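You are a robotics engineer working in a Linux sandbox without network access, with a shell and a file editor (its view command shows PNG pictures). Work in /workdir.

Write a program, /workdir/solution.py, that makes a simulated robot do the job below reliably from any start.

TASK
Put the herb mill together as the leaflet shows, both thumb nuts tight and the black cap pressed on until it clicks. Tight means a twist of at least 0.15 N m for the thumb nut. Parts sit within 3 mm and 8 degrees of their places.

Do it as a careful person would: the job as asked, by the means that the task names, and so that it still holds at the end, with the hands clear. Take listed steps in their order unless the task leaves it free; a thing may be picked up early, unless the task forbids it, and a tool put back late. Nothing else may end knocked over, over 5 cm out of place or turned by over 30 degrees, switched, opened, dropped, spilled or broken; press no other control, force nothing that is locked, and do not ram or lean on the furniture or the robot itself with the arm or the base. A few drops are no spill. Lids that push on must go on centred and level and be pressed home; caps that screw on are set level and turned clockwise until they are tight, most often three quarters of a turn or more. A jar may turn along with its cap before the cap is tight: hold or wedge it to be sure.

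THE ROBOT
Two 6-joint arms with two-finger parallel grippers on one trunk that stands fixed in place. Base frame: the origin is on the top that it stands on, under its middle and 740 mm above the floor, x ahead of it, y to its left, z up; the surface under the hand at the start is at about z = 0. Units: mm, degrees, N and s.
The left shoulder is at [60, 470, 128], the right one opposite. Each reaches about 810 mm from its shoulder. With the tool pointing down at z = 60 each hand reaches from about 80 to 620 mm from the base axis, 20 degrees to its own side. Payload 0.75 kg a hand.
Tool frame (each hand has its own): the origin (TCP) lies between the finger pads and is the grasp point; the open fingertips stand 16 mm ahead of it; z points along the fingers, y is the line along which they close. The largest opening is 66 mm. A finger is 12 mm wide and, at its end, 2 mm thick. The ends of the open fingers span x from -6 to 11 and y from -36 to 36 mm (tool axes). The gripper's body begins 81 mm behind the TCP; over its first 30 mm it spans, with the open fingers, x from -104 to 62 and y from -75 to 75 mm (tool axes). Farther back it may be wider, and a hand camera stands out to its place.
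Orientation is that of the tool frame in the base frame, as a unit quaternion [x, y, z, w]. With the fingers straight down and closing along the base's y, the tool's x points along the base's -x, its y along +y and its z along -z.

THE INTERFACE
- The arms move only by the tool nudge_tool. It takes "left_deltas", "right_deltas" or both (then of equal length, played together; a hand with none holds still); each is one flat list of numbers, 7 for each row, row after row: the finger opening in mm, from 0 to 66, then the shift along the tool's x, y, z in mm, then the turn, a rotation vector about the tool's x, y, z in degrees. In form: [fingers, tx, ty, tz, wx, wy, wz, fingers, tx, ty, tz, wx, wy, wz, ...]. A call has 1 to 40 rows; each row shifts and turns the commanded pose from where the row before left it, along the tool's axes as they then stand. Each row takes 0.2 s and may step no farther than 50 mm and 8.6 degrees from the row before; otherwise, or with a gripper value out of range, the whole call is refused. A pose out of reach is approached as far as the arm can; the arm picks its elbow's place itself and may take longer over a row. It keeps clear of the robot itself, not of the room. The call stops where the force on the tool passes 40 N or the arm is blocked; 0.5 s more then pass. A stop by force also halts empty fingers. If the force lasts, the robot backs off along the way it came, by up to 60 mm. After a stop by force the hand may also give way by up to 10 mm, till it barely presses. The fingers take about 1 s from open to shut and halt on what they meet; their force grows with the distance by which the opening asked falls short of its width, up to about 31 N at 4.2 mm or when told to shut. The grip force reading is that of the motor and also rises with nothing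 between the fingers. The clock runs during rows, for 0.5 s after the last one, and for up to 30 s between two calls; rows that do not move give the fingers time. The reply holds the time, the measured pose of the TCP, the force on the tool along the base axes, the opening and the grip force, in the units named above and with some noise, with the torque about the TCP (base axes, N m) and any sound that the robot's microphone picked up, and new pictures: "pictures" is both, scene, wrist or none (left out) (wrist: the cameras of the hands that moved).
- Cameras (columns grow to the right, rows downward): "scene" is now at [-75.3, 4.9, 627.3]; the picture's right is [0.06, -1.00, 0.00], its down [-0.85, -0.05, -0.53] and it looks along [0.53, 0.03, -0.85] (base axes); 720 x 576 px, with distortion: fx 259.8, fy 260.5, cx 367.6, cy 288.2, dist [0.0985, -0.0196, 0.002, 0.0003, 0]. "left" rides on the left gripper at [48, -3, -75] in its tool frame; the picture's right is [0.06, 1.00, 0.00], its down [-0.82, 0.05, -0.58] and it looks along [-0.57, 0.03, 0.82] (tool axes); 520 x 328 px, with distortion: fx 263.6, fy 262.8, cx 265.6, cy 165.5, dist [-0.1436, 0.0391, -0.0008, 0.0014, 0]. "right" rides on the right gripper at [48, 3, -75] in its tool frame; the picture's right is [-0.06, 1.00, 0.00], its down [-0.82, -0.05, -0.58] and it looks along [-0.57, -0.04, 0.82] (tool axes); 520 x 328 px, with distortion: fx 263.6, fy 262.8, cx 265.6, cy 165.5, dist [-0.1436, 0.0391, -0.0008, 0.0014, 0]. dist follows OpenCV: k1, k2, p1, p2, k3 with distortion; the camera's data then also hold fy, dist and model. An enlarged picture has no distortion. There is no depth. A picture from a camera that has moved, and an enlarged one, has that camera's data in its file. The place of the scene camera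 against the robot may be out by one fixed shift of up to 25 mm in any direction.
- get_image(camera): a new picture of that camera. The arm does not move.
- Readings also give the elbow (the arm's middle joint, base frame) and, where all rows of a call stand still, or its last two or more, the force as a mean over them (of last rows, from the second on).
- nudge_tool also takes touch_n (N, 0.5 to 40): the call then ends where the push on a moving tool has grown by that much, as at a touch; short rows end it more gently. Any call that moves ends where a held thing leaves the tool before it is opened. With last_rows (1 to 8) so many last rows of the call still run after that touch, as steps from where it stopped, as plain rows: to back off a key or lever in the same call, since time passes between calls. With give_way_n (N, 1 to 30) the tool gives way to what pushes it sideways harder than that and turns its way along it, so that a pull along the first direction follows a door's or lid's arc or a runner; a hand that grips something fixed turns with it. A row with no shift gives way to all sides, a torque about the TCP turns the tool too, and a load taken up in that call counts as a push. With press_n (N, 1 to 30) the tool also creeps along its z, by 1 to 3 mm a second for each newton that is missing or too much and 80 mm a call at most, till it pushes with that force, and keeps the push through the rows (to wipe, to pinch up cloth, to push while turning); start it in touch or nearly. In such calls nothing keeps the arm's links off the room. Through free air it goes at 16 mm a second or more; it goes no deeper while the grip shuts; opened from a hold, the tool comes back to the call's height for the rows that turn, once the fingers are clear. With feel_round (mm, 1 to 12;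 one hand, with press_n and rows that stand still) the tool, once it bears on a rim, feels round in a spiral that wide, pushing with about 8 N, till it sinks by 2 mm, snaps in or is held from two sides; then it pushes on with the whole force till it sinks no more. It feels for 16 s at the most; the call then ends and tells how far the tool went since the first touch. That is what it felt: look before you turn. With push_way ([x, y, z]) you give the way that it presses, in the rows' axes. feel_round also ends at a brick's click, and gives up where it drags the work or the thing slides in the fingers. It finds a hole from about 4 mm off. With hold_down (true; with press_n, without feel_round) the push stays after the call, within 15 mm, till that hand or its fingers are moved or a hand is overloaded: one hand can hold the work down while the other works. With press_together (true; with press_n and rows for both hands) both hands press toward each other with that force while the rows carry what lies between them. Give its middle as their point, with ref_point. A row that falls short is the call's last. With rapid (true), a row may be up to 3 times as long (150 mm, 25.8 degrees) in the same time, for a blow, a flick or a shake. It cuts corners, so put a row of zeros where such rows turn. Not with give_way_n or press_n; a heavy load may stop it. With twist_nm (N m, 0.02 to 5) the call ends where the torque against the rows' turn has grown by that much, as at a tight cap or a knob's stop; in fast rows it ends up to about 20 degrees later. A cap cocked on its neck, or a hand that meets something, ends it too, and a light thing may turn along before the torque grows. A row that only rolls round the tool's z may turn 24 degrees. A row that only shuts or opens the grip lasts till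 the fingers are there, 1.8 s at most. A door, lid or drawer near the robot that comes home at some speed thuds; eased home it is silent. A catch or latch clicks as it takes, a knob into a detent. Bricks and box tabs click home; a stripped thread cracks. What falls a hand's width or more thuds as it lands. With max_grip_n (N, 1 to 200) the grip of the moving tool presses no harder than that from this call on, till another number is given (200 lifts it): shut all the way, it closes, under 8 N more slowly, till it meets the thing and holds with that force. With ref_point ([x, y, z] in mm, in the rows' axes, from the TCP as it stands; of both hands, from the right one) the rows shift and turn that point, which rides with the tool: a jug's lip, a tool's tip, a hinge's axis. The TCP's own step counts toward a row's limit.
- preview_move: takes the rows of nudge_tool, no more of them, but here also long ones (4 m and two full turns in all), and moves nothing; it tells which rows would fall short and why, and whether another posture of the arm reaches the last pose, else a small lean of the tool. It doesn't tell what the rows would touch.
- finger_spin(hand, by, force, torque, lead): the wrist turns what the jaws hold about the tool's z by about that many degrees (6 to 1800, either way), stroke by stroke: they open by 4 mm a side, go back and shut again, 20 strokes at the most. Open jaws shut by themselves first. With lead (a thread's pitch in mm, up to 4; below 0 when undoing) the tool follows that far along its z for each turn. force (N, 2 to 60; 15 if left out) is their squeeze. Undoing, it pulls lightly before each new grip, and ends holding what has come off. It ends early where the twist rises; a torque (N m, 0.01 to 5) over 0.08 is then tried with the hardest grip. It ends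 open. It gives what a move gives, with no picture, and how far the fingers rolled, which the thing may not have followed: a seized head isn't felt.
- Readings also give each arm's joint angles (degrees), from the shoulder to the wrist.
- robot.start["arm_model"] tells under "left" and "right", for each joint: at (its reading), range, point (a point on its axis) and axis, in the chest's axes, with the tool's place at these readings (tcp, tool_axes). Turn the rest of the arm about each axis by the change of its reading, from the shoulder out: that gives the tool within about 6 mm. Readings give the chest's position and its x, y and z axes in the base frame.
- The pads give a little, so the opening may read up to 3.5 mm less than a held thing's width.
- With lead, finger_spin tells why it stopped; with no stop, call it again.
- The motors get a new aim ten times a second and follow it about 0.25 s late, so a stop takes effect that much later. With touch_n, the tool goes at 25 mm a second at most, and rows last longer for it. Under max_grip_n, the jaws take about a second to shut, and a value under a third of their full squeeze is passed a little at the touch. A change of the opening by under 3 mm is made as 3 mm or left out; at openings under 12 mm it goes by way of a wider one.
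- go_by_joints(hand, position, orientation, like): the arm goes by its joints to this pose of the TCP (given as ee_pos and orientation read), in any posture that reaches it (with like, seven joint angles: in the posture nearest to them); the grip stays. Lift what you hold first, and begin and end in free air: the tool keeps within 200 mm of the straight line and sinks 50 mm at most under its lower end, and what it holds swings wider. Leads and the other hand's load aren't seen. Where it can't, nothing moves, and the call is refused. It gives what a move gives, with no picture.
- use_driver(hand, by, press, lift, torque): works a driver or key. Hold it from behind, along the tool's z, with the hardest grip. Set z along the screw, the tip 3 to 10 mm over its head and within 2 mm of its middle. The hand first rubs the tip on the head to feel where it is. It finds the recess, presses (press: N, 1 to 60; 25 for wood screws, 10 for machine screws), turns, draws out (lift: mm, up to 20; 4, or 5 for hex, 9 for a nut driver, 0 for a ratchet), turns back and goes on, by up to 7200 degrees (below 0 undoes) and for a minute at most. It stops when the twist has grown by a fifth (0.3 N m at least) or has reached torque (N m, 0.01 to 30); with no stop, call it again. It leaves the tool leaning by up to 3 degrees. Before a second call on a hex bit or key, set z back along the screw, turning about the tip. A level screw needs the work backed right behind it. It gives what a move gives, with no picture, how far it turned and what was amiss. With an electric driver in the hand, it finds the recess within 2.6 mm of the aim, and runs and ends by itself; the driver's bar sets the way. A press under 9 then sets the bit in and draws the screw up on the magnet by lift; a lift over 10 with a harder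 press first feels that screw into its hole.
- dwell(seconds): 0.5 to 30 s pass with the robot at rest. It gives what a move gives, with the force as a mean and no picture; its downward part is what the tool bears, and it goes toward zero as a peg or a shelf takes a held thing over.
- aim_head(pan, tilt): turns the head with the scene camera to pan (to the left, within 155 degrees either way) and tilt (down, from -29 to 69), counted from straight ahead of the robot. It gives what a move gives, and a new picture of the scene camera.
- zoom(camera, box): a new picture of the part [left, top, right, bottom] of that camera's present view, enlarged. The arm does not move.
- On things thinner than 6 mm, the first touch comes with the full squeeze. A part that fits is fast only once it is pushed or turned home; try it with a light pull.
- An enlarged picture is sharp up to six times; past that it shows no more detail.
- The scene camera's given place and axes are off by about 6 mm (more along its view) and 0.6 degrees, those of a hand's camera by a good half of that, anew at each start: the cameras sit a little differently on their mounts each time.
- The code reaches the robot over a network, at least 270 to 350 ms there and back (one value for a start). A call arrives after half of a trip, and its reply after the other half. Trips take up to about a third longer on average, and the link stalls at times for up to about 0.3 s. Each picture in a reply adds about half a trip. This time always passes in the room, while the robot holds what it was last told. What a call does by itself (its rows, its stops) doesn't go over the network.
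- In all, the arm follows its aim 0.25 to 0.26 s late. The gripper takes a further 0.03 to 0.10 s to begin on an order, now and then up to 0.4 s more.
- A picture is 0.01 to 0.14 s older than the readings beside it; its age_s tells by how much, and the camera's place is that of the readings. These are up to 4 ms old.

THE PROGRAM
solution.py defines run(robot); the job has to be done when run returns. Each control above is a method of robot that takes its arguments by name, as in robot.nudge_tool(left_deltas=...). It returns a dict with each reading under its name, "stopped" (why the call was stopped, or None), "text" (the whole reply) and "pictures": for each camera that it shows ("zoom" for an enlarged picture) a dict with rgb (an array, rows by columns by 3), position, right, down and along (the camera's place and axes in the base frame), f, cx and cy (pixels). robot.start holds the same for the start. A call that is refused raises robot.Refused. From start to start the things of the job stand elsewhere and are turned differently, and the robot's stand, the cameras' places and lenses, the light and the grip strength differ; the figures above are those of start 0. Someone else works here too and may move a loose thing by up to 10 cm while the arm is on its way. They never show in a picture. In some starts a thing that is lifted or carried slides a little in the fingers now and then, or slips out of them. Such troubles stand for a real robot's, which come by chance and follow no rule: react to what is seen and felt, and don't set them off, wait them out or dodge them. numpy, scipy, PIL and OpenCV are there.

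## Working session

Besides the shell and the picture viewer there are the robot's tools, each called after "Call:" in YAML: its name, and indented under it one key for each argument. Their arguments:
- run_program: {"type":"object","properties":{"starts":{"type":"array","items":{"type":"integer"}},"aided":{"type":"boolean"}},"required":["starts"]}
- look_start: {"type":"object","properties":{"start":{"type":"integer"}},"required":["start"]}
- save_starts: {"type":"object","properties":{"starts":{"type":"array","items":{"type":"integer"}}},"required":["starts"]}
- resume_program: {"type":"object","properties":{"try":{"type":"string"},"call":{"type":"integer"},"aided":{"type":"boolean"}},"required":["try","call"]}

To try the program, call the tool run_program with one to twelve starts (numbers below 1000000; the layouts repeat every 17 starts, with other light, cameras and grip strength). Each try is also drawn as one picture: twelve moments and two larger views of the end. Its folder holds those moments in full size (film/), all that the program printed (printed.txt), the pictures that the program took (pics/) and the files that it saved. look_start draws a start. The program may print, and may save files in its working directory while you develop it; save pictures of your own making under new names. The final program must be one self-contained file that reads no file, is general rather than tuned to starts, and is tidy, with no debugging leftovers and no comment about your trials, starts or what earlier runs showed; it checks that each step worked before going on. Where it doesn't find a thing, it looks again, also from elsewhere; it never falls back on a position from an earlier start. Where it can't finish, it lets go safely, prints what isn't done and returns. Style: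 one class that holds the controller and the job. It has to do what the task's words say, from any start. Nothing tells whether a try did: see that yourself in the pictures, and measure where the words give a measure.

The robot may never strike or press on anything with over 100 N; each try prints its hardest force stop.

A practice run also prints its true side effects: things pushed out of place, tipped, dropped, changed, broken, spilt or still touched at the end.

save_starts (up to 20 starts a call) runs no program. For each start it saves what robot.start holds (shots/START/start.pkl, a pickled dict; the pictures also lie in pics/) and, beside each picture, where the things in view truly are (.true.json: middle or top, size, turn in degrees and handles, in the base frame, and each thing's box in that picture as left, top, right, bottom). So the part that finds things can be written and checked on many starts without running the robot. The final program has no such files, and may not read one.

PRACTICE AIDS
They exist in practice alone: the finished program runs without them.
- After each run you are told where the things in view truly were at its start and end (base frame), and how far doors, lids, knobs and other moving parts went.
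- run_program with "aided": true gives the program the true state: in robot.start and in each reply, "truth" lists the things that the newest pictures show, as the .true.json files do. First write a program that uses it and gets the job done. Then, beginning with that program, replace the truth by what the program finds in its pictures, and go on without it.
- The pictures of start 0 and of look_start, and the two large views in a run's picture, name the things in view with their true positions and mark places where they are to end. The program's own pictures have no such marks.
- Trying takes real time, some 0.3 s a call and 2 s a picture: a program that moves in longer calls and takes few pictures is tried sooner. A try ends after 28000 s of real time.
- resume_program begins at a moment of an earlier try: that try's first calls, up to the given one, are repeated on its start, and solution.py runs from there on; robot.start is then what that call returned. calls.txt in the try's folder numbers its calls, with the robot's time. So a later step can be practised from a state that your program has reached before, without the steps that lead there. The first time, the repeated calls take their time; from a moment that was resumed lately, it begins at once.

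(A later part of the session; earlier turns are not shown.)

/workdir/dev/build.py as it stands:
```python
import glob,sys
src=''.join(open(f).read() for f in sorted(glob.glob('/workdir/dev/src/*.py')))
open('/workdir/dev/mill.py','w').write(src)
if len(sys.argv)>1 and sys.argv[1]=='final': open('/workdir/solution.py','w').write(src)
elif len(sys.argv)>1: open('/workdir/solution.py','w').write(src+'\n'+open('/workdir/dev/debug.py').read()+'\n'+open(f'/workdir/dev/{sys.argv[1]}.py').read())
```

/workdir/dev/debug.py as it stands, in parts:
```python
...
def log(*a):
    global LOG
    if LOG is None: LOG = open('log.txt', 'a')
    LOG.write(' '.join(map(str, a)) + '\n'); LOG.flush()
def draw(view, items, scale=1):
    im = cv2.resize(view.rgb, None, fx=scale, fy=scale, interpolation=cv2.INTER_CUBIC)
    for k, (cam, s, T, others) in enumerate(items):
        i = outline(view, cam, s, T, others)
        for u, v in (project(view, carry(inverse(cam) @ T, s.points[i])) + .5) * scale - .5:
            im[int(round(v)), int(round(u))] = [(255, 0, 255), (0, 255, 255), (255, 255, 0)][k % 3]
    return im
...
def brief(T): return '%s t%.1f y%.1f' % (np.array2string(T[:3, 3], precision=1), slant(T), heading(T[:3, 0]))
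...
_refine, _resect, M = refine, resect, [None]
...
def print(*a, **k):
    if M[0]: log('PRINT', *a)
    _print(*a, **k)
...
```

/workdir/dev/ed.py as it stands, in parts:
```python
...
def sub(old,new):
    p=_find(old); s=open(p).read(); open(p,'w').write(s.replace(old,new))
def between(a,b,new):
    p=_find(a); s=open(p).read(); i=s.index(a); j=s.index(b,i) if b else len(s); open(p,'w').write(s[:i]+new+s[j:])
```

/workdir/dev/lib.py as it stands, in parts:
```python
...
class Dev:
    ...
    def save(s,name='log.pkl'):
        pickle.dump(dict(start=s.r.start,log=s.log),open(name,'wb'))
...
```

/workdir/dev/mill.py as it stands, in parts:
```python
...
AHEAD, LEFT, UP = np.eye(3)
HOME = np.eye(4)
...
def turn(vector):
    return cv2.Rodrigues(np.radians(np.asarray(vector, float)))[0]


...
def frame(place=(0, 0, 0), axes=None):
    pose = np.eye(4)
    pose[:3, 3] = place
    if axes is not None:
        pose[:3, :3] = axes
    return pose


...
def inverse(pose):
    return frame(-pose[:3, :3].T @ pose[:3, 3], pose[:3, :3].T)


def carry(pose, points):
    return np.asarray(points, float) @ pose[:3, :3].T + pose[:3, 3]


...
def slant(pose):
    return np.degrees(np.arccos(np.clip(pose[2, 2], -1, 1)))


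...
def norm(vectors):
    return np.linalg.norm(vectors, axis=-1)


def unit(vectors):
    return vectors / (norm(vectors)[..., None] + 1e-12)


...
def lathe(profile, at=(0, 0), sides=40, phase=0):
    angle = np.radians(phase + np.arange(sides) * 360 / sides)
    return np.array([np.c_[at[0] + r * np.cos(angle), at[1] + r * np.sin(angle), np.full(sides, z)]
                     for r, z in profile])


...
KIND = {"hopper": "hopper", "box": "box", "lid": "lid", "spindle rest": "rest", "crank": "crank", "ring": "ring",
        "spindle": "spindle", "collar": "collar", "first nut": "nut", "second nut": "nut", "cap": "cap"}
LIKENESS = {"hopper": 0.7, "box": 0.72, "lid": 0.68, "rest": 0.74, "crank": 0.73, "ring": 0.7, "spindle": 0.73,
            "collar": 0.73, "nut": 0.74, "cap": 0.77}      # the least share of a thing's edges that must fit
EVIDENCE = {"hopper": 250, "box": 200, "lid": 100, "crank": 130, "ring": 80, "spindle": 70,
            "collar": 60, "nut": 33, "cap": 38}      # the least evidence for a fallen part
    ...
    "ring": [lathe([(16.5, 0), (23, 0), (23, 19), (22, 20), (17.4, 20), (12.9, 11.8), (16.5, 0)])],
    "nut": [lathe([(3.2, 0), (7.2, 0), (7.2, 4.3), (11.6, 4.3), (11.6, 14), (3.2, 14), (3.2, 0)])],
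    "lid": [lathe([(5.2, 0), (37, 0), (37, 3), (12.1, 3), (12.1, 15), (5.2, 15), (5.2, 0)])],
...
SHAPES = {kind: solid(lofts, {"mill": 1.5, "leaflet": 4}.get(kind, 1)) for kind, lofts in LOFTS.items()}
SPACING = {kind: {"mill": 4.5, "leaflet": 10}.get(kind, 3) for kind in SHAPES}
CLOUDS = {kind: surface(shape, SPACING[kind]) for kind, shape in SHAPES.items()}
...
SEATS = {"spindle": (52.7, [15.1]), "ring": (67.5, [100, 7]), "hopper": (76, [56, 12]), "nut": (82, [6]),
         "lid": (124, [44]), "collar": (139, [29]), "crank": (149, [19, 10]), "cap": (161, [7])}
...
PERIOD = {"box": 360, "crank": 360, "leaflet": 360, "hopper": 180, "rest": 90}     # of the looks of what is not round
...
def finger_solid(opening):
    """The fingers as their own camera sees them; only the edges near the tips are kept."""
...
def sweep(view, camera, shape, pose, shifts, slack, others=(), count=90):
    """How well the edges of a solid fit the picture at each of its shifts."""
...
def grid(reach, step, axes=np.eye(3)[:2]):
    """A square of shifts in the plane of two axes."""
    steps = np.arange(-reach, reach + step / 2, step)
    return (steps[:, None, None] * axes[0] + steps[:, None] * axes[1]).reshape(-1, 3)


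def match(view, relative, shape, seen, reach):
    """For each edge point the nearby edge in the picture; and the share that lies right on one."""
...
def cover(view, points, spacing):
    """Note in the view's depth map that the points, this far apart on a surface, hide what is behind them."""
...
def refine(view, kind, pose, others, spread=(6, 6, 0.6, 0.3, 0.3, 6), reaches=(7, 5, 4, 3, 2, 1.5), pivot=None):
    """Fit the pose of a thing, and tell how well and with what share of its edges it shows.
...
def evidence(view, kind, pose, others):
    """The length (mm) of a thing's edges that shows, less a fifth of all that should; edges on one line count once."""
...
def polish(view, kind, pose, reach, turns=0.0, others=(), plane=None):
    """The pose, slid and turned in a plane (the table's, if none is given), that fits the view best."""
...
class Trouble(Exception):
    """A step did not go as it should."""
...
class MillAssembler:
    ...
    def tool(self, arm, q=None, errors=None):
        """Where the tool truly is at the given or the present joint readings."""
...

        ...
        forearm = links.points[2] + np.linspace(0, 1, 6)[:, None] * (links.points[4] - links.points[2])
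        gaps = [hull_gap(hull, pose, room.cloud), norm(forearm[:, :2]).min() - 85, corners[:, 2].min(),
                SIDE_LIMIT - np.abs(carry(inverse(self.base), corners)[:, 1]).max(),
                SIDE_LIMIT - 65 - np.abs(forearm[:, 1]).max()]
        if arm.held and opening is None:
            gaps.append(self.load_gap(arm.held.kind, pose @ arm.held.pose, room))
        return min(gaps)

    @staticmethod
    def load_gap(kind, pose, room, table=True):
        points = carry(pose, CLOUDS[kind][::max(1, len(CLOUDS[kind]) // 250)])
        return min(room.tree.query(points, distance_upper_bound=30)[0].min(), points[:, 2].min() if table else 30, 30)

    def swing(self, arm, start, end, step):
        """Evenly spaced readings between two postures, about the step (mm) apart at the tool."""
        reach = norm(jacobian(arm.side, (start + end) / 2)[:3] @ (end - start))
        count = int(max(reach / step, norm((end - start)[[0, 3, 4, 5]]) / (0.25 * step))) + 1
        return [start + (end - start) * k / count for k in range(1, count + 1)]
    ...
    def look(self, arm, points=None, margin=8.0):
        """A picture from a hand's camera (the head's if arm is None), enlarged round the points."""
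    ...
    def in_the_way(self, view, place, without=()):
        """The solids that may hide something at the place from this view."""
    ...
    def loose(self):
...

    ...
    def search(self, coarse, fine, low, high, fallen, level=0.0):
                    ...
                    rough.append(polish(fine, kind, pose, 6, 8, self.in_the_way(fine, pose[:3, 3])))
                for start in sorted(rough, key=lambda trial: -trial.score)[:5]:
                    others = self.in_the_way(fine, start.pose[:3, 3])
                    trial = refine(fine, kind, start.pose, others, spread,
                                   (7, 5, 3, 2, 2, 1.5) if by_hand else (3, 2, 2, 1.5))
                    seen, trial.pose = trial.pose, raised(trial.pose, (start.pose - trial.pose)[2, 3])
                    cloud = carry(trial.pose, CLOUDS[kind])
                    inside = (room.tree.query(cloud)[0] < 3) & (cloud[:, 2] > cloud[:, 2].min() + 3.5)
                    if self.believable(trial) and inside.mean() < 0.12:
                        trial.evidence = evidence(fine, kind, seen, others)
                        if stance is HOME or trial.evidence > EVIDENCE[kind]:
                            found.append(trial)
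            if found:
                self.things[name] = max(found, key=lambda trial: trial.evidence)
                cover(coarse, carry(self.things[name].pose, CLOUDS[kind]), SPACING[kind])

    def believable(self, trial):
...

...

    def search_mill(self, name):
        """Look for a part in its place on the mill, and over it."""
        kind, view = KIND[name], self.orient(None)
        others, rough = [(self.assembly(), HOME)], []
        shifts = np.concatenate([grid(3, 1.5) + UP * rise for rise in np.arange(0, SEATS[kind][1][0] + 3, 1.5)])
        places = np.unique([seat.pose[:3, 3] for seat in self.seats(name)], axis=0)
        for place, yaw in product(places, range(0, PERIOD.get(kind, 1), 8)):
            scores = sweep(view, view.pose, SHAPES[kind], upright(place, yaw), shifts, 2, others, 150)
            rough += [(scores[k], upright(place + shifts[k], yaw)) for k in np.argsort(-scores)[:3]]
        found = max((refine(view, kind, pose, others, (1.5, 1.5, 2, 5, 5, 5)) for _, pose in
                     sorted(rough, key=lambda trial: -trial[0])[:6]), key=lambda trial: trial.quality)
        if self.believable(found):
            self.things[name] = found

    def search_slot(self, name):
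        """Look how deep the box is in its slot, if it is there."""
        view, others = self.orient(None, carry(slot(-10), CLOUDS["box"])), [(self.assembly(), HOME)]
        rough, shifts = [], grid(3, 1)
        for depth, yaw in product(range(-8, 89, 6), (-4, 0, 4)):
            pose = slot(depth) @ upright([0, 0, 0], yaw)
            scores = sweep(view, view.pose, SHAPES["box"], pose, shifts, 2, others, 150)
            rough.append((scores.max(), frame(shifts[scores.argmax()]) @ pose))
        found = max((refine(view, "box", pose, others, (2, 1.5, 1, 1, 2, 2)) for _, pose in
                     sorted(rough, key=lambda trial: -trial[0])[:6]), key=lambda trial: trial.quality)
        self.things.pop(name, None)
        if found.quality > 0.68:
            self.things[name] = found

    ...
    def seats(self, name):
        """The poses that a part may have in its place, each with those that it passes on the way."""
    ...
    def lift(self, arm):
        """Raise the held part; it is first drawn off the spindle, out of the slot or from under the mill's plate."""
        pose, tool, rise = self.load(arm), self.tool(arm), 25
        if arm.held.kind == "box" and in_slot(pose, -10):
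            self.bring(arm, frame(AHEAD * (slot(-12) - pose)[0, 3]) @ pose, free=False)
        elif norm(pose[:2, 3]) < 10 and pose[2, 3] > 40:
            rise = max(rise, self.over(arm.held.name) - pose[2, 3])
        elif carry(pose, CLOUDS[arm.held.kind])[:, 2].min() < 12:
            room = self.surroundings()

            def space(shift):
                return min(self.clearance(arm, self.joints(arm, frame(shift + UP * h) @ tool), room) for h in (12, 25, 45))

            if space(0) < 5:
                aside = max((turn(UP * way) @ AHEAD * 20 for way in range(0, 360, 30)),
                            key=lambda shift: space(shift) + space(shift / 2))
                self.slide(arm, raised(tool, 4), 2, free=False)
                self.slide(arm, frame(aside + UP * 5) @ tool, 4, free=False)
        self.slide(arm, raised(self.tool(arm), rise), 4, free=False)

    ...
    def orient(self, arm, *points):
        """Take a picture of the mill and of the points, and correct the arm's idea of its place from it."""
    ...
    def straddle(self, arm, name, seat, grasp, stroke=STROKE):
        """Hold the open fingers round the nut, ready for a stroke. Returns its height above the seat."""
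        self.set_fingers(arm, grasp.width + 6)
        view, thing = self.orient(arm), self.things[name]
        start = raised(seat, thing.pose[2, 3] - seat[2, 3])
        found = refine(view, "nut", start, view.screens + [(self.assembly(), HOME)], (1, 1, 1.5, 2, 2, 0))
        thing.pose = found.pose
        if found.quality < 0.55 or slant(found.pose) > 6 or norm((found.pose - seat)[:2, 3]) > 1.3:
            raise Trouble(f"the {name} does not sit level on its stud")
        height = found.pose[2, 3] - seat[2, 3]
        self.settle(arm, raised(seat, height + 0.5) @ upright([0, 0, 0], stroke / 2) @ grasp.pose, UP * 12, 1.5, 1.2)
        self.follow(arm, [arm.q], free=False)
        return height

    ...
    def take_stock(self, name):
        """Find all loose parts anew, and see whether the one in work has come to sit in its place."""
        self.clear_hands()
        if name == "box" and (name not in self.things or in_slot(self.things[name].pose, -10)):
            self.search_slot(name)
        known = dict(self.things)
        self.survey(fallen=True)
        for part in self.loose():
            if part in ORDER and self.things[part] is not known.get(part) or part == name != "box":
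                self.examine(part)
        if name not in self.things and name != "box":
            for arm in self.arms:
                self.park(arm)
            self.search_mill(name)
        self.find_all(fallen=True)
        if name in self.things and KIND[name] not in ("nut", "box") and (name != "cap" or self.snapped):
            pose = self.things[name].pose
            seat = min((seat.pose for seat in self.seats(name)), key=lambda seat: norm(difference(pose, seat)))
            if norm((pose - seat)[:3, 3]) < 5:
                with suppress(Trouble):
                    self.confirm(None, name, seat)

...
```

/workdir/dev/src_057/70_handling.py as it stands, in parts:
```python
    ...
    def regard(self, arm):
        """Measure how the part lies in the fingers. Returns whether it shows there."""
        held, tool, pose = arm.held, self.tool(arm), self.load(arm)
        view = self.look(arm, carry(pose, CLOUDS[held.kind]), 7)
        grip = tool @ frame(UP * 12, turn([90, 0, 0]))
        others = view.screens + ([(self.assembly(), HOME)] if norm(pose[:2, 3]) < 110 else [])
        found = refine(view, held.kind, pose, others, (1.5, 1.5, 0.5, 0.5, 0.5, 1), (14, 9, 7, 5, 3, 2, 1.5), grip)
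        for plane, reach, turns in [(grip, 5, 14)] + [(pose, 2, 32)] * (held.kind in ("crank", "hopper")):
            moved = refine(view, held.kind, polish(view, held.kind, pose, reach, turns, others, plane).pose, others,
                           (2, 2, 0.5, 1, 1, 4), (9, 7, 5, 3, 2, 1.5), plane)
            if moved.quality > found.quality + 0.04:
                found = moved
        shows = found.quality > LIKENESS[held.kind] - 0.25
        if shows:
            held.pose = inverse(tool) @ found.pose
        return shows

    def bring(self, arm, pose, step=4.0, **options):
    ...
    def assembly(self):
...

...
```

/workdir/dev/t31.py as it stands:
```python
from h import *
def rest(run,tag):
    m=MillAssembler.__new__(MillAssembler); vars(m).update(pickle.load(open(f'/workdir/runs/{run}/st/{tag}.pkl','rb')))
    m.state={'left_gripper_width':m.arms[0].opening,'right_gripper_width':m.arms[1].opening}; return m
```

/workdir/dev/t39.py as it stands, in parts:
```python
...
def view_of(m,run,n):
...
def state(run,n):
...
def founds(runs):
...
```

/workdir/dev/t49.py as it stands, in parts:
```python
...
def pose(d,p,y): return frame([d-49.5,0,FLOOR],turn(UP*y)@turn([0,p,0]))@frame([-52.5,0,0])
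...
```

View /workdir/m.png

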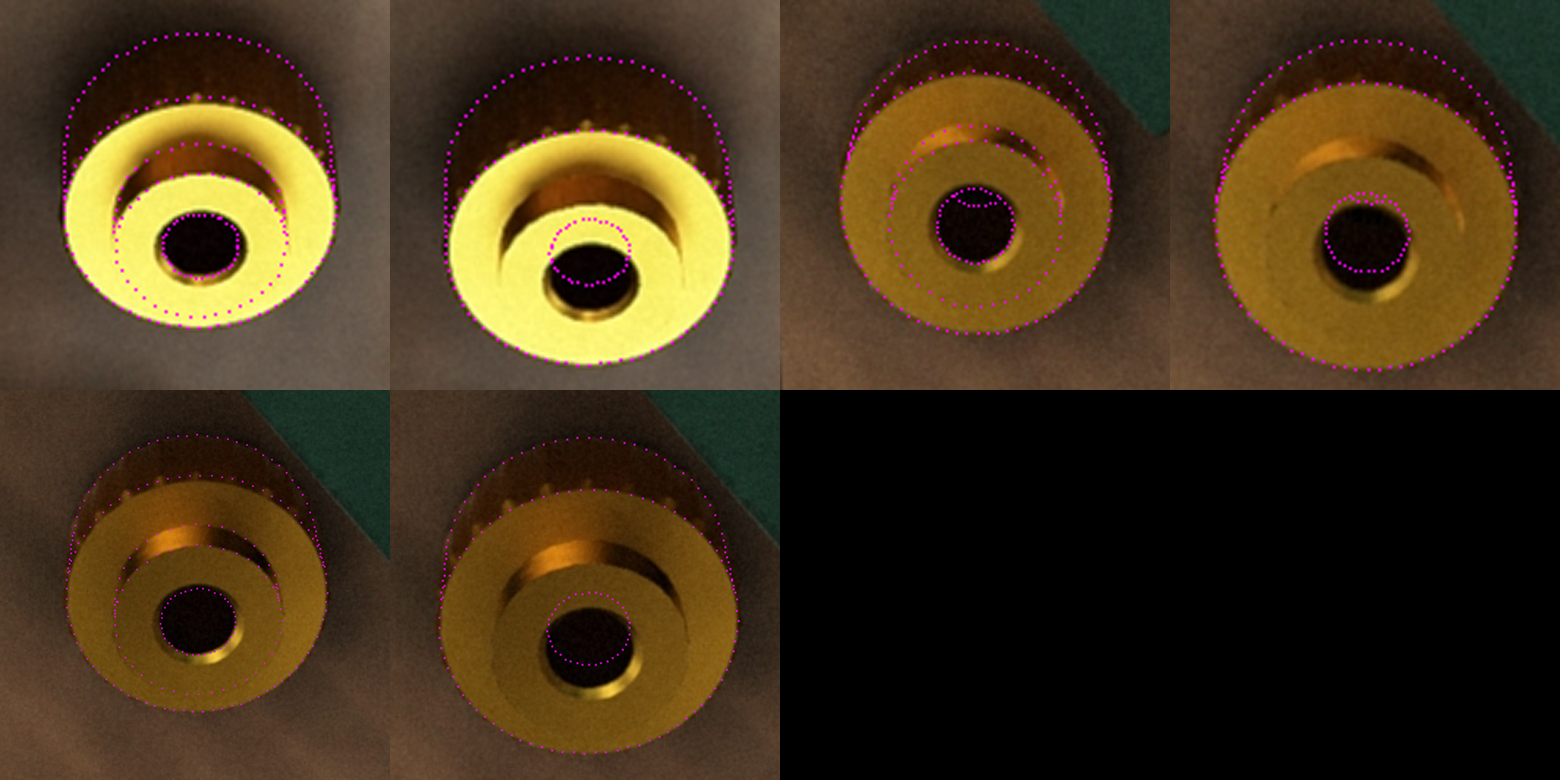

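```bash
cd /workdir/dev; cat > t53.py <<'E'
from t39 import *
import sys
runs=[os.path.basename(p) for p in sorted(glob.glob('/workdir/runs/0[45]*_*')) if os.path.exists(p+'/log.txt') and glob.glob(p+'/st/*.pkl')]
F=[f for f in founds(runs) if f.by=='hand' and KIND[f.name] in ('nut','ring','cap','lid','collar') and f.tat[2]<9 and (f.ttilt<8 or f.ttilt>172)]
print(len(F))
part=int(sys.argv[1]); M[0]=None
for f in F[part::2]:
    try: m=state(f.run,f.n); v=view_of(m,f.run,f.n)
    except Exception as e: print(f.run,f.n,'ERR',e); continue
    k=KIND[f.name]; h=CLOUDS[k][:,2].max(); out=[]
    if norm((f.at-f.tat)[:2])>15: continue
    p=f.at*[1,1,0]+UP*(7 if f.tat[2]>5 else 0); m.things.pop(f.name,None); oth=m.in_the_way(v,p,[n for n in m.loose() if norm(m.things[n].pose[:2,3]-p[:2])<20])
    for st in (frame(p),frame(p+UP*h,turn([0,180,0]))):
        r=refine(v,k,polish(v,k,st,8,0,oth).pose,oth,(6,6,2.5,3,3,6),(7,5,3,2,2,1.5)); out.append((r.quality,evidence(v,k,r.pose,oth),(r.pose-st)[2,3]))
    t=int(f.ttilt>90); eye=v.pose[:3,3]-p
    print('%-12s %4d %-6s true %s  right q%.2f e%5.1f dz%4.1f | wrong q%.2f e%5.1f dz%4.1f  ratio %.2f  slant %.0f d %.0f'%(f.run,f.n,k,'inv' if t else 'up ',*out[t],*out[1-t],out[t][1]/out[1-t][1],np.degrees(np.arccos(unit(eye)[2])),norm(eye)),flush=True)
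E
(python3 t53.py 0 > c.txt 2>&1 &); python3 t53.py 1 > d.txt 2>&1; sleep 8; cat c.txt d.txt | grep -v "^[0-9]*$" | sort -k3,3 -k5,5 | cut -c1-130
```

```text
058_start62 154 ERR cannot unpack non-iterable NoneType object
052_start1    196 cap    true inv  right q0.84 e 78.7 dz 0.2 | wrong q0.78 e 66.1 dz 1.5  ratio 1.19  slant 18 d 243
052_start10   145 cap    true inv  right q0.87 e 72.3 dz 0.3 | wrong q0.79 e 59.7 dz 1.7  ratio 1.21  slant 20 d 237
052_start5    150 cap    true inv  right q0.85 e 67.0 dz 0.7 | wrong q0.75 e 51.9 dz 2.1  ratio 1.29  slant 34 d 238
052_start0    200 cap    true up   right q0.83 e 79.4 dz-0.3 | wrong q0.64 e 58.6 dz-1.8  ratio 1.36  slant 34 d 250
052_start0    210 cap    true up   right q0.85 e 77.8 dz-0.6 | wrong q0.66 e 58.1 dz-2.0  ratio 1.34  slant 35 d 250
052_start4    208 cap    true up   right q0.82 e 79.1 dz-1.1 | wrong q0.62 e 60.2 dz-1.5  ratio 1.31  slant 33 d 243
052_start4    219 cap    true up   right q0.81 e 78.9 dz-1.1 | wrong q0.58 e 59.6 dz-0.8  ratio 1.32  slant 33 d 243
052_start4    355 collar true inv  right q0.84 e133.0 dz 1.8 | wrong q0.85 e156.9 dz 1.6  ratio 0.85  slant 18 d 242
046_start18   585 collar true up   right q0.81 e144.9 dz 0.4 | wrong q0.85 e122.0 dz 0.6  ratio 1.19  slant 11 d 238
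051_start35   574 collar true up   right q0.97 e150.2 dz 1.0 | wrong q0.89 e129.5 dz 1.1  ratio 1.16  slant 35 d 236
052_start0    591 collar true up   right q0.89 e139.4 dz 0.7 | wrong q0.97 e114.1 dz 0.7  ratio 1.22  slant 10 d 246
052_start10   187 collar true up   right q0.91 e149.9 dz 0.6 | wrong q0.89 e133.3 dz 0.5  ratio 1.13  slant 35 d 235
052_start5    263 collar true up   right q0.87 e124.5 dz 0.2 | wrong q0.97 e115.4 dz 0.3  ratio 1.08  slant 54 d 330
052_start9    253 collar true up   right q0.90 e154.6 dz 0.3 | wrong q0.90 e133.4 dz 0.4  ratio 1.16  slant 19 d 234
058_start60   454 collar true up   right q0.95 e153.1 dz 1.0 | wrong q0.87 e132.8 dz 1.1  ratio 1.15  slant 33 d 240
058_start68   464 collar true up   right q0.88 e153.2 dz 1.2 | wrong q0.91 e134.3 dz 1.1  ratio 1.14  slant 33 d 234
052_start2    326 lid    true up   right q0.92 e267.4 dz 0.0 | wrong q0.69 e 97.3 dz-2.5  ratio 2.75  slant 19 d 246
052_start5    208 lid    true up   right q0.91 e273.7 dz 0.5 | wrong q0.80 e176.5 dz-1.9  ratio 1.55  slant 4 d 238
052_start9    279 lid    true up   right q0.94 e272.3 dz-0.4 | wrong q0.66 e111.5 dz-1.1  ratio 2.44  slant 18 d 235
046_start21   167 nut    true inv  right q0.83 e100.4 dz-1.9 | wrong q0.81 e 89.6 dz-2.3  ratio 1.12  slant 20 d 245
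052_start10   119 nut    true inv  right q0.80 e111.2 dz-1.1 | wrong q0.87 e 81.5 dz-2.9  ratio 1.36  slant 34 d 234
052_start4    145 nut    true inv  right q0.82 e108.0 dz-1.2 | wrong q0.79 e 94.7 dz-2.5  ratio 1.14  slant 17 d 236
052_start5    125 nut    true inv  right q0.83 e 73.2 dz-1.6 | wrong q0.98 e 78.5 dz-2.7  ratio 0.93  slant 6 d 238
052_start9    134 nut    true inv  right q0.81 e 99.9 dz-1.4 | wrong q0.77 e 91.2 dz-2.7  ratio 1.10  slant 20 d 238
058_start64   207 nut    true inv  right q0.72 e109.8 dz-0.6 | wrong q0.81 e 80.2 dz-2.2  ratio 1.37  slant 35 d 240
046_start17   286 nut    true up   right q0.94 e 94.2 dz-0.4 | wrong q0.54 e 66.4 dz 2.1  ratio 1.42  slant 34 d 237
046_start18   170 nut    true up   right q0.97 e 94.2 dz-1.0 | wrong q0.55 e 64.9 dz 1.7  ratio 1.45  slant 34 d 241
046_start27   167 nut    true up   right q0.87 e 90.0 dz-1.3 | wrong q0.57 e 66.7 dz 0.4  ratio 1.35  slant 18 d 240
046_start28   167 nut    true up   right q0.87 e 94.3 dz-1.8 | wrong q0.53 e 67.3 dz 0.2  ratio 1.40  slant 19 d 241
046_start30   408 nut    true up   right q0.99 e 96.1 dz-0.4 | wrong q0.55 e 67.0 dz 2.6  ratio 1.43  slant 33 d 227
052_start0    184 nut    true up   right q0.93 e 93.0 dz-1.2 | wrong q0.54 e 66.1 dz 1.5  ratio 1.41  slant 19 d 250
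052_start1    131 nut    true up   right q0.96 e 97.0 dz-1.1 | wrong q0.55 e 67.9 dz 1.4  ratio 1.43  slant 33 d 240
055_start48   273 nut    true up   right q0.99 e 96.2 dz-1.5 | wrong q0.55 e 67.1 dz 1.5  ratio 1.43  slant 35 d 240
055_start56   148 nut    true up   right q0.99 e 94.5 dz-0.1 | wrong q0.53 e 65.0 dz 2.6  ratio 1.45  slant 34 d 244
055_start56   290 nut    true up   right q0.99 e 96.0 dz-0.7 | wrong q0.56 e 66.2 dz 1.8  ratio 1.45  slant 33 d 243
055_start59   280 nut    true up   right q0.83 e 92.1 dz-1.2 | wrong q0.50 e 71.0 dz 1.3  ratio 1.30  slant 13 d 240
055_start59   290 nut    true up   right q0.86 e 91.3 dz-1.1 | wrong q0.51 e 71.0 dz 1.4  ratio 1.29  slant 13 d 238
058_start65   157 nut    true up   right q0.90 e 87.9 dz-0.7 | wrong q0.51 e 61.0 dz 1.9  ratio 1.44  slant 34 d 243
052_start0    544 ring   true inv  right q0.78 e251.6 dz-3.0 | wrong q0.58 e283.2 dz-0.4  ratio 0.89  slant 18 d 248
045_start5    322 ring   true up   right q0.84 e294.7 dz-0.5 | wrong q0.62 e189.4 dz-1.6  ratio 1.56  slant 33 d 225
046_start23    93 ring   true up   right q0.76 e328.1 dz-0.7 | wrong q0.48 e217.9 dz-0.6  ratio 1.51  slant 11 d 241
046_start30    88 ring   true up   right q0.93 e345.0 dz-0.3 | wrong q0.72 e223.2 dz-1.6  ratio 1.55  slant 33 d 225
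052_start1    373 ring   true up   right q0.85 e335.6 dz-1.1 | wrong q0.65 e207.3 dz-3.0  ratio 1.62  slant 20 d 237
052_start1    397 ring   true up   right q0.80 e327.0 dz-1.1 | wrong q0.62 e214.7 dz 0.6  ratio 1.52  slant 19 d 240
052_start10   216 ring   true up   right q0.88 e309.5 dz-0.5 | wrong q0.63 e179.4 dz-3.0  ratio 1.73  slant 33 d 241
052_start5    233 ring   true up   right q0.82 e322.7 dz-1.7 | wrong q0.60 e220.9 dz-2.7  ratio 1.46  slant 18 d 236
055_start51    97 ring   true up   right q0.87 e304.2 dz-1.8 | wrong q0.65 e192.8 dz-3.2  ratio 1.58  slant 33 d 234
055_start59    91 ring   true up   right q0.89 e309.4 dz-1.9 | wrong q0.66 e206.8 dz-2.9  ratio 1.50  slant 33 d 236
058_start66    90 ring   true up   right q0.87 e297.8 dz-2.5 | wrong q0.61 e209.5 dz 0.5  ratio 1.42  slant 35 d 239
058_start68    92 ring   true up   right q0.89 e320.7 dz-0.8 | wrong q0.67 e199.5 dz-1.9  ratio 1.61  slant 33 d 233
```

```bash
cd /workdir/dev; cat > t54.py <<'E'
import re,glob,collections,numpy as np
D=collections.defaultdict(dict)
for p in sorted(glob.glob('/workdir/runs/05[1258]_*/log.txt')+glob.glob('/workdir/runs/046_*/log.txt')):
    for l in open(p):
        g=re.match(r' #(\d+) regard (\w+) q ([\d.]+)/([\d.]+) \[(.*?)\] t([\d.]+).*true \[(.*?)\] t(\d+)',l)
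        if g:
            key=(p.split('/')[-2],int(g[1])); e=np.array(g[5].split(),float)-np.array(g[7].split(),float); r=(float(g[3]),e.round().tolist(),float(g[6]),int(g[8]))
            if key not in D[g[2]] or r[0]>D[g[2]][key][0]+0.04: D[g[2]][key]=r
for k,d in D.items():
    q=np.array([r[0] for r in d.values()]); print(k,len(q),np.percentile(q,[0,1,3,10,50,90]).round(2))
    for key,r in sorted(d.items(),key=lambda x:x[1][0])[:5]: print('    ',key,r)
E
python3 t54.py
```

```text
spindle 118 [0.53 0.58 0.64 0.72 0.79 0.87]
     ('058_start61', 60) (0.53, [13.0, -12.0, 16.0], 14.5, 1)
     ('058_start61', 65) (0.57, [-1.0, -10.0, 11.0], 4.9, 16)
     ('052_start12', 113) (0.61, [-26.0, 49.0, 20.0], 97.7, 85)
     ('052_start5', 57) (0.64, [0.0, 0.0, 0.0], 0.2, 0)
     ('052_start5', 86) (0.64, [-24.0, -52.0, 32.0], 96.4, 97)
ring 146 [0.58 0.72 0.77 0.8  0.84 0.87]
     ('052_start0', 556) (0.58, [0.0, -7.0, 20.0], 179.1, 180)
     ('058_start64', 92) (0.72, [2.0, -2.0, -0.0], 0.5, 0)
     ('051_start47', 85) (0.73, [0.0, -0.0, -2.0], 0.4, 0)
     ('051_start47', 94) (0.73, [0.0, 2.0, -1.0], 0.1, 1)
     ('051_start47', 90) (0.76, [0.0, 2.0, -1.0], 0.1, 1)
hopper 143 [0.73 0.74 0.75 0.78 0.83 0.87]
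     ('055_start59', 137) (0.73, [0.0, 0.0, 0.0], 0.2, 1)
     ('046_start22', 120) (0.74, [-1.0, 3.0, -0.0], 0.2, 0)
     ('046_start22', 125) (0.74, [0.0, 0.0, -2.0], 0.5, 0)
     ('055_start56', 123) (0.74, [1.0, 0.0, -1.0], 0.3, 0)
     ('051_start31', 124) (0.75, [-0.0, 1.0, 0.0], 0.3, 0)
nut 291 [0.57 0.66 0.7  0.76 0.83 0.89]
     ('052_start9', 143) (0.57, [-2.0, -1.0, 14.0], 179.1, 180)
     ('058_start66', 292) (0.63, [-1.0, -1.0, -1.0], 0.3, 0)
     ('058_start66', 163) (0.64, [-3.0, 1.0, -0.0], 0.9, 0)
     ('046_start26', 256) (0.66, [2.0, -2.0, 0.0], 0.4, 0)
     ('051_start32', 165) (0.68, [-1.0, 0.0, -1.0], 0.4, 0)
lid 83 [0.85 0.87 0.88 0.9  0.93 0.96]
     ('046_start18', 551) (0.85, [-1.0, -0.0, 3.0], 4.5, 4)
     ('046_start19', 444) (0.88, [0.0, 0.0, 0.0], 0.1, 0)
     ('051_start37', 388) (0.88, [-0.0, 2.0, 1.0], 0.5, 1)
     ('058_start62', 416) (0.88, [1.0, 5.0, -0.0], 0.3, 0)
     ('051_start38', 401) (0.89, [-1.0, 1.0, 1.0], 0.1, 0)
collar 88 [0.73 0.76 0.82 0.86 0.93 0.97]
     ('046_start30', 615) (0.73, [0.0, 0.0, 1.0], 0.7, 3)
     ('055_start52', 532) (0.77, [-0.0, 0.0, 1.0], 0.2, 1)
     ('058_start66', 433) (0.81, [-0.0, -0.0, 2.0], 0.5, 4)
     ('052_start2', 395) (0.83, [-1.0, 6.0, 18.0], 90.4, 91)
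     ('046_start23', 440) (0.84, [0.0, 0.0, 2.0], 0.3, 1)
crank 153 [0.73 0.74 0.74 0.77 0.86 0.97]
     ('046_start30', 662) (0.73, [-0.0, 1.0, 1.0], 0.6, 2)
     ('051_start36', 465) (0.73, [1.0, 1.0, -0.0], 0.2, 1)
     ('052_start10', 253) (0.74, [10.0, -15.0, 13.0], 76.1, 75)
     ('052_start10', 255) (0.74, [7.0, -17.0, 12.0], 74.2, 73)
     ('055_start56', 442) (0.74, [-0.0, 0.0, -1.0], 0.5, 0)
cap 96 [0.44 0.45 0.62 0.81 0.88 0.94]
     ('052_start0', 238) (0.44, [6.0, -5.0, 12.0], 90.4, 91)
     ('052_start0', 234) (0.45, [3.0, -3.0, 16.0], 178.6, 0)
     ('052_start1', 205) (0.55, [5.0, -7.0, 17.0], 173.9, 179)
     ('052_start10', 154) (0.63, [-2.0, -2.0, 14.0], 179.5, 179)
     ('052_start5', 175) (0.64, [1.0, -2.0, 15.0], 178.6, 180)
box 103 [0.67 0.68 0.82 0.86 0.91 0.94]
     ('052_start2', 296) (0.67, [-0.0, -1.0, -0.0], 0.2, 180)
     ('052_start2', 294) (0.68, [-9.0, -15.0, 52.0], 90.3, 90)
     ('058_start63', 529) (0.77, [-1.0, 1.0, -0.0], 0.8, 1)
     ('058_start63', 523) (0.82, [-1.0, 2.0, 0.0], 0.2, 0)
     ('058_start68', 585) (0.82, [-1.0, 1.0, -0.0], 0.9, 0)
```

```bash
cd /workdir/dev; cat > e.py <<'E'
from ed import *
sub("""[lathe([(3.2, 0), (7.2, 0), (7.2, 4.3), (11.6, 4.3), (11.6, 14), (3.2, 14), (3.2, 0)])]""",
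    """[lathe([(3.85, 0), (7.2, 0), (7.2, 4.3), (11.6, 4.3), (11.6, 14), (3.2, 14), (3.2, 0.7), (3.85, 0)])]""")
between("""        view = self.look(arm, carry(pose, CLOUDS[held.kind]), 7)
""","""        shows = found.quality > LIKENESS[held.kind] - 0.25
""","""        grip = tool @ frame(UP * 12, turn([90, 0, 0]))
        for slip, swing in ((5, 14), (26, 40)):
            view = self.look(arm, carry(pose, CLOUDS[held.kind]), slip + 2)
            others = view.screens + ([(self.assembly(), HOME)] if norm(pose[:2, 3]) < 110 else [])
            found = refine(view, held.kind, pose, others, (1.5, 1.5, 0.5, 0.5, 0.5, 1), (14, 9, 7, 5, 3, 2, 1.5), grip)
            for plane, reach, turns in [(grip, slip, swing)] + [(pose, 2, 32)] * (held.kind in ("crank", "hopper")):
                moved = refine(view, held.kind, polish(view, held.kind, pose, reach, turns, others, plane).pose, others,
                               (2, 2, 0.5, 1, 1, 4), (9, 7, 5, 3, 2, 1.5), plane)
                if moved.quality > found.quality + 0.04:
                    found = moved
            if found.quality > LIKENESS[held.kind] - 0.05:
                break
""")
E
cat ed.py; python3 e.py; python3 build.py; grep -n "def regard" -A24 src/70_handling.py
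cat > t55.py <<'E'
from t39 import *
import time
run='058_start61'; M[0]=None
for n,st in ((60,'57'),(65,'63')):
    m=rest(run,st); v=view_of(m,run,n); a=m.arms[0]; tool=v.screens[0][1]; v.screens=[(finger_solid(9.2),tool)]
    s=rest(run,'57'); T0=s.tool(s.arms[0]); pose=tool@inverse(T0)@s.things['spindle'].pose
    grip=tool@frame(UP*12,turn([90,0,0])); oth=v.screens+([(m.assembly(),HOME)] if n==65 else []); t=time.time()
    p=polish(v,'spindle',pose,26,40,oth,grip); f=refine(v,'spindle',p.pose,oth,(2,2,.5,1,1,4),(9,7,5,3,2,1.5),grip)
    print(n,brief(pose),'->',brief(p.pose),brief(f.pose),'mid',carry(f.pose,UP*57.5),f.quality,time.time()-t); Image.fromarray(draw(v,[(v.pose,SHAPES['spindle'],f.pose,oth)])).save('/workdir/m.png')
E
python3 t55.py
```

```text
import glob
def _find(text):
    hits=[p for p in sorted(glob.glob('/workdir/dev/src/*.py')) if text in open(p).read()]
    assert len(hits)==1 and open(hits[0]).read().count(text)==1,(hits,text[:70]); return hits[0]
def sub(old,new):
    p=_find(old); s=open(p).read(); open(p,'w').write(s.replace(old,new))
def between(a,b,new):
    p=_find(a); s=open(p).read(); i=s.index(a); j=s.index(b,i) if b else len(s); open(p,'w').write(s[:i]+new+s[j:])
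182:    def regard(self, arm):
183-        """Measure how the part lies in the fingers. Returns whether it shows there."""
184-        held, tool, pose = arm.held, self.tool(arm), self.load(arm)
185-        grip = tool @ frame(UP * 12, turn([90, 0, 0]))
186-        for slip, swing in ((5, 14), (26, 40)):
187-            view = self.look(arm, carry(pose, CLOUDS[held.kind]), slip + 2)
188-            others = view.screens + ([(self.assembly(), HOME)] if norm(pose[:2, 3]) < 110 else [])
189-            found = refine(view, held.kind, pose, others, (1.5, 1.5, 0.5, 0.5, 0.5, 1), (14, 9, 7, 5, 3, 2, 1.5), grip)
190-            for plane, reach, turns in [(grip, slip, swing)] + [(pose, 2, 32)] * (held.kind in ("crank", "hopper")):
191-                moved = refine(view, held.kind, polish(view, held.kind, pose, reach, turns, others, plane).pose, others,
192-                               (2, 2, 0.5, 1, 1, 4), (9, 7, 5, 3, 2, 1.5), plane)
193-                if moved.quality > found.quality + 0.04:
194-                    found = moved
195-            if found.quality > LIKENESS[held.kind] - 0.05:
196-                break
197-        shows = found.quality > LIKENESS[held.kind] - 0.25
198-        if shows:
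199-            held.pose = inverse(tool) @ found.pose
200-        return shows
201-
202-    def bring(self, arm, pose, step=4.0, **options):
203-        self.slide(arm, pose @ inverse(arm.held.pose), step, **options)
204-
205-    def let_go(self, arm, opening):
206-        """Open the fingers and draw the hand back; what it held stays where it is."""
60 [ 94.6 -71.5  21. ] t0.5 y-45.3 -> [ 93.9 -71.    1.9] t2.5 y-45.3 [ 93.9 -72.    2.4] t1.2 y-45.3 mid [ 95.02 -72.58  59.87] 0.8298641858670053 0.5742223262786865
65 [-0.8 13.4 84.7] t14.2 y-90.6 -> [-1.  20.4 66.3] t18.2 y-90.6 [-2.  19.7 66.5] t16.9 y-90.7 mid [ -1.26   2.93 121.49] 0.7699120461759845 0.6006600856781006
```

```bash
cd /workdir/dev; cat > e.py <<'E'
from ed import *
between("""                    if self.believable(trial) and inside.mean() < 0.12:
""","""    @staticmethod
    def grounded""","""                    if inside.mean() < 0.12:
                        trial.evidence = evidence(fine, kind, seen, others)
                        if stance is HOME or trial.evidence > EVIDENCE[kind]:
                            found.append(trial)
            if self.decide(name, found):
                cover(coarse, carry(self.things[name].pose, CLOUDS[kind]), SPACING[kind])

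    def decide(self, name, trials):
        \"\"\"Take a part to be where a fit is good, in the pose with most evidence there. Returns whether there is one.\"\"\"
        def good(trial, slack):
            doubts = sum(norm(trial.pose[:3, 3] - place) < 8 for place in self.vacant)
            return trial.share > 0.45 and trial.quality > LIKENESS[trial.kind] + 0.08 * doubts - slack

        middle = CLOUDS[KIND[name]].mean(0)
        rivals = [trial for trial, sure in product(trials, trials) if good(sure, 0) and good(trial, 0.08)
                  and norm(carry(trial.pose, middle) - carry(sure.pose, middle)) < 6]
        if rivals:
            self.things[name] = max(rivals, key=lambda trial: trial.evidence)
        return bool(rivals)

""")
between("""    def search_mill(self, name):""","""    def search_slot""","""    def search_mill(self, name):
        \"\"\"Look for a part in its place on the mill and over it; it may be askew there, or upside down.\"\"\"
        kind, view = KIND[name], self.orient(None)
        others, middle, found = [(self.assembly(), HOME)], frame(UP * CLOUDS[kind][:, 2].max() / 2), []
        shifts = np.concatenate([grid(3, 1.5) + UP * rise for rise in np.arange(0, SEATS[kind][1][0] + 3, 1.5)])
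        places = np.unique([seat.pose[:3, 3] for seat in self.seats(name)], axis=0)
        for tilt in (0, 9, 18, 180):
            rough = []
            for place, way, yaw in product(places, range(0, 360 if tilt % 180 else 1, 30), range(0, PERIOD.get(kind, 1), 8)):
                axes = turn(turn(UP * way) @ LEFT * tilt) @ turn(UP * yaw)
                pose = frame(place) @ middle @ frame(axes=axes) @ inverse(middle)
                scores = sweep(view, view.pose, SHAPES[kind], pose, shifts, 2, others, 150)
                rough += [(scores[k], frame(shifts[k]) @ pose) for k in np.argsort(-scores)[:3]]
            found += [refine(view, kind, pose, others, (1.5, 1.5, 2, 5, 5, 5))
                      for _, pose in sorted(rough, key=lambda trial: -trial[0])[:6]]
        for trial in found:
            trial.evidence = evidence(view, kind, trial.pose, others)
        self.decide(name, found)

""")
sub("""        elif norm(pose[:2, 3]) < 10 and pose[2, 3] > 40:""","""        elif norm(pose[:2, 3]) < 25 and pose[2, 3] > 40:""")
sub("""        if found.quality < 0.55 or slant(found.pose) > 6 or norm((found.pose - seat)[:2, 3]) > 1.3:
            raise Trouble(f"the {name} does not sit level on its stud")
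        height = found.pose[2, 3] - seat[2, 3]
""","""        height = found.pose[2, 3] - seat[2, 3]
        if found.quality < 0.55 or slant(found.pose) > 6 or norm((found.pose - seat)[:2, 3]) > 1.3 or height < -2.5:
            raise Trouble(f"the {name} does not sit right on its stud")
""")
sub("""        known = dict(self.things)
""","""        elif name in self.things and self.things[name].pose[2, 3] > 45:
            del self.things[name]       # the look at the mill tells better how it sits there
        known = dict(self.things)
""")
E
python3 e.py; python3 build.py; grep -n "believable" src/* debug.py; grep -n "search_mill" ../runs/05[1258]_*/log.txt | cut -d: -f1,3 | awk '{print $1,$2,$4}' | uniq | awk '{print $1,$2,$3}' | head -60
```

```text
../runs/051_start35/log.txt: #549 collar
../runs/051_start40/log.txt: #496 crank
../runs/051_start47/log.txt: #317 nut
../runs/052_start0/log.txt: #89 spindle
../runs/052_start0/log.txt: #255 cap
../runs/052_start0/log.txt: #284 cap
../runs/052_start0/log.txt: #330 cap
../runs/052_start0/log.txt: #379 cap
../runs/052_start0/log.txt: #397 cap
../runs/052_start0/log.txt: #442 cap
../runs/052_start0/log.txt: #498 cap
../runs/052_start1/log.txt: #236 cap
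../runs/052_start1/log.txt: #247 cap
../runs/052_start1/log.txt: #262 cap
../runs/052_start1/log.txt: #281 cap
../runs/052_start1/log.txt: #300 cap
../runs/052_start1/log.txt: #323 cap
../runs/052_start10/log.txt: #69 spindle
../runs/052_start12/log.txt: #70 spindle
../runs/052_start12/log.txt: #160 spindle
../runs/052_start12/log.txt: #274 spindle
../runs/052_start12/log.txt: #388 spindle
../runs/052_start12/log.txt: #522 cap
../runs/052_start12/log.txt: #636 cap
../runs/052_start12/log.txt: #746 cap
../runs/052_start12/log.txt: #876 crank
../runs/052_start12/log.txt: #992 crank
../runs/052_start12/log.txt: #1108 crank
../runs/052_start2/log.txt: #115 nut
../runs/052_start2/log.txt: #136 nut
../runs/052_start2/log.txt: #151 nut
../runs/052_start2/log.txt: #166 nut
../runs/052_start2/log.txt: #187 nut
../runs/052_start2/log.txt: #223 cap
../runs/052_start4/log.txt: #69 spindle
../runs/052_start5/log.txt: #260 collar
../runs/052_start9/log.txt: #195 cap
../runs/052_start9/log.txt: #210 cap
../runs/052_start9/log.txt: #225 cap
../runs/052_start9/log.txt: #304 hopper
../runs/052_start9/log.txt: #318 hopper
../runs/052_start9/log.txt: #332 hopper
../runs/055_start48/log.txt: #297 nut
../runs/055_start48/log.txt: #414 nut
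../runs/055_start48/log.txt: #533 nut
../runs/055_start58/log.txt: #156 spindle
../runs/055_start58/log.txt: #271 spindle
../runs/055_start58/log.txt: #386 spindle
../runs/058_start61/log.txt: #94 spindle
../runs/058_start61/log.txt: #109 spindle
../runs/058_start61/log.txt: #222 spindle
../runs/058_start61/log.txt: #337 spindle
../runs/058_start64/log.txt: #297 nut
```

```bash
cd /workdir/dev; cat > t56.py <<'E'
from t39 import *
import time,sys
M[0]=None; E=[]
for p in sorted(glob.glob('/workdir/runs/05[1258]_*/log.txt')):
    seen=set()
    for l in open(p):
        g=re.match(r' #(\d+) search_mill (\w+) q.*?(\| true.*)?$',l.strip('\n'))
        if g and (g[2],g[3]) not in seen: seen.add((g[2],g[3])); E.append((p.split('/')[-2],int(g[1]),g[2],g[3]))
for run,n,k,tr in E[int(sys.argv[1])::2]:
    m=state(run,n); v=view_of(m,run,n); m.vacant=[]; name=k if k!='nut' else ('first nut' if 'first nut' not in m.fitted else 'second nut'); m.things.pop(name,None)
    m.look=lambda *a,**kw: v; t=time.time(); L=[]
    d=m.decide
    def dec(name,trials): L.extend(trials); return d(name,trials)
    m.decide=dec; m.search_mill(name); b=max(L,key=lambda t:t.quality)
    print(run,n,k,tr,'=>',brief(m.things[name].pose) if name in m.things else None,'| best q %.2f e %.0f'%(b.quality,b.evidence),brief(b.pose),'%.0fs'%(time.time()-t),flush=True)
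E
(python3 t56.py 0 > c.txt 2>&1 &); timeout 550 python3 t56.py 1 > d.txt 2>&1; sleep 15; cat c.txt d.txt | sort | cut -c1-190
```

```text
051_start35 549 collar | true [-178.   32.    0.] t0 y-46 => None | best q 0.33 e 7 [ -0.3   0.8 140.6] t18.8 y-1.5 15s
051_start40 496 crank | true [ -1.  -4. 141.] t9 y-98 => [ -2.5  -1.  154.8] t8.1 y-98.4 | best q 0.85 e 211 [ -2.5  -1.  154.8] t8.1 y-98.4 41s
051_start47 317 nut | true [ 0. 60. 82.] t0 y-151 => None | best q 0.32 e -10 [ -5.2 -57.   81.9] t17.1 y1.1 7s
052_start0 255 cap | true [-225.  -37.   -3.] t90 y-120 => None | best q 0.33 e -7 [  3.2  -1.2 185.3] t177.6 y180.0 4s
052_start0 89 spindle | true [-34. 283. -17.] t97 y-38 => None | best q 0.27 e -37 [  1.7   2.9 186. ] t179.7 y-180.0 4s
052_start1 236 cap | true [-291. -129.   -3.] t90 y20 => None | best q 0.27 e -11 [  0.3   5.3 164.4] t18.2 y1.3 2s
052_start10 69 spindle | true [ 45.  80. -17.] t97 y71 => None | best q 0.30 e -15 [-16.   -8.8  61. ] t20.4 y-1.8 6s
052_start12 160 spindle | true [ 1. -1. 52.] t20 y-80 => [-9.9 15.6 59.4] t19.7 y0.5 | best q 0.83 e 142 [-8.6 15.9 57.8] t19.9 y0.4 6s
052_start12 522 cap | true [-215. -268.   -2.] t90 y145 => None | best q 0.43 e 10 [  3.1   1.5 185.1] t177.8 y180.0 2s
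052_start12 70 spindle | true [ -58. -420.   -5.] t86 y40 => None | best q 0.37 e -22 [-15.5  -8.   71.9] t17.7 y-1.5 5s
052_start12 876 crank | true [-181.  -76.   -2.] t90 y-108 => None | best q 0.46 e 44 [  1.2   0.9 149.6] t20.5 y87.1 13s
052_start2 115 nut | true [  30. -151.   -3.] t90 y100 => None | best q 0.34 e 4 [-2.5 60.8 81.6] t9.8 y-0.3 3s
052_start2 223 cap | true [ -26. -325.    0.] t90 y-167 => None | best q 0.57 e 12 [  3.7  -4.2 168.8] t8.7 y0.3 2s
052_start4 69 spindle | true [-159. -195.  -16.] t97 y35 => None | best q 0.23 e -15 [ 1.6 -8.6 53.5] t8.6 y0.3 4s
052_start5 260 collar | true [130. -10.   0.] t0 y67 => None | best q 0.30 e -1 [ -3.5  -2.2 150.8] t9.4 y-0.3 8s
052_start9 195 cap | true [  16. -187.    0.] t90 y-75 => None | best q 0.27 e -6 [  1.4  -5.9 161.2] t17.4 y0.0 3s
052_start9 304 hopper | true [ 42. 346. -27.] t77 y-24 => None | best q 0.25 e -84 [-0.7 -0.2 76.2] t1.2 y176.2 22s
055_start48 297 nut | true [  0. -60.  82.] t0 y39 => None | best q 0.38 e 14 [-2.5 57.  81.4] t11.3 y0.0 8s
055_start58 156 spindle | true [11. 14.  8.] t0 y-163 => None | best q 0.37 e -4 [-6.3  9.  64.2] t9.9 y0.5 2s
058_start61 94 spindle | true [ 0. -1. 53.] t18 y-115 => [ 7.1 13.9 58.3] t17.6 y0.5 | best q 0.87 e 137 [ 5.9 13.6 60. ] t17.7 y0.5 6s
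058_start64 297 nut | true [ 0. 60. 82.] t180 y-56 => [-1.5 60.2 97.5] t178.6 y-180.0 | best q 0.86 e 70 [-2.1 60.1 81.6] t5.1 y-0.1 3s
```

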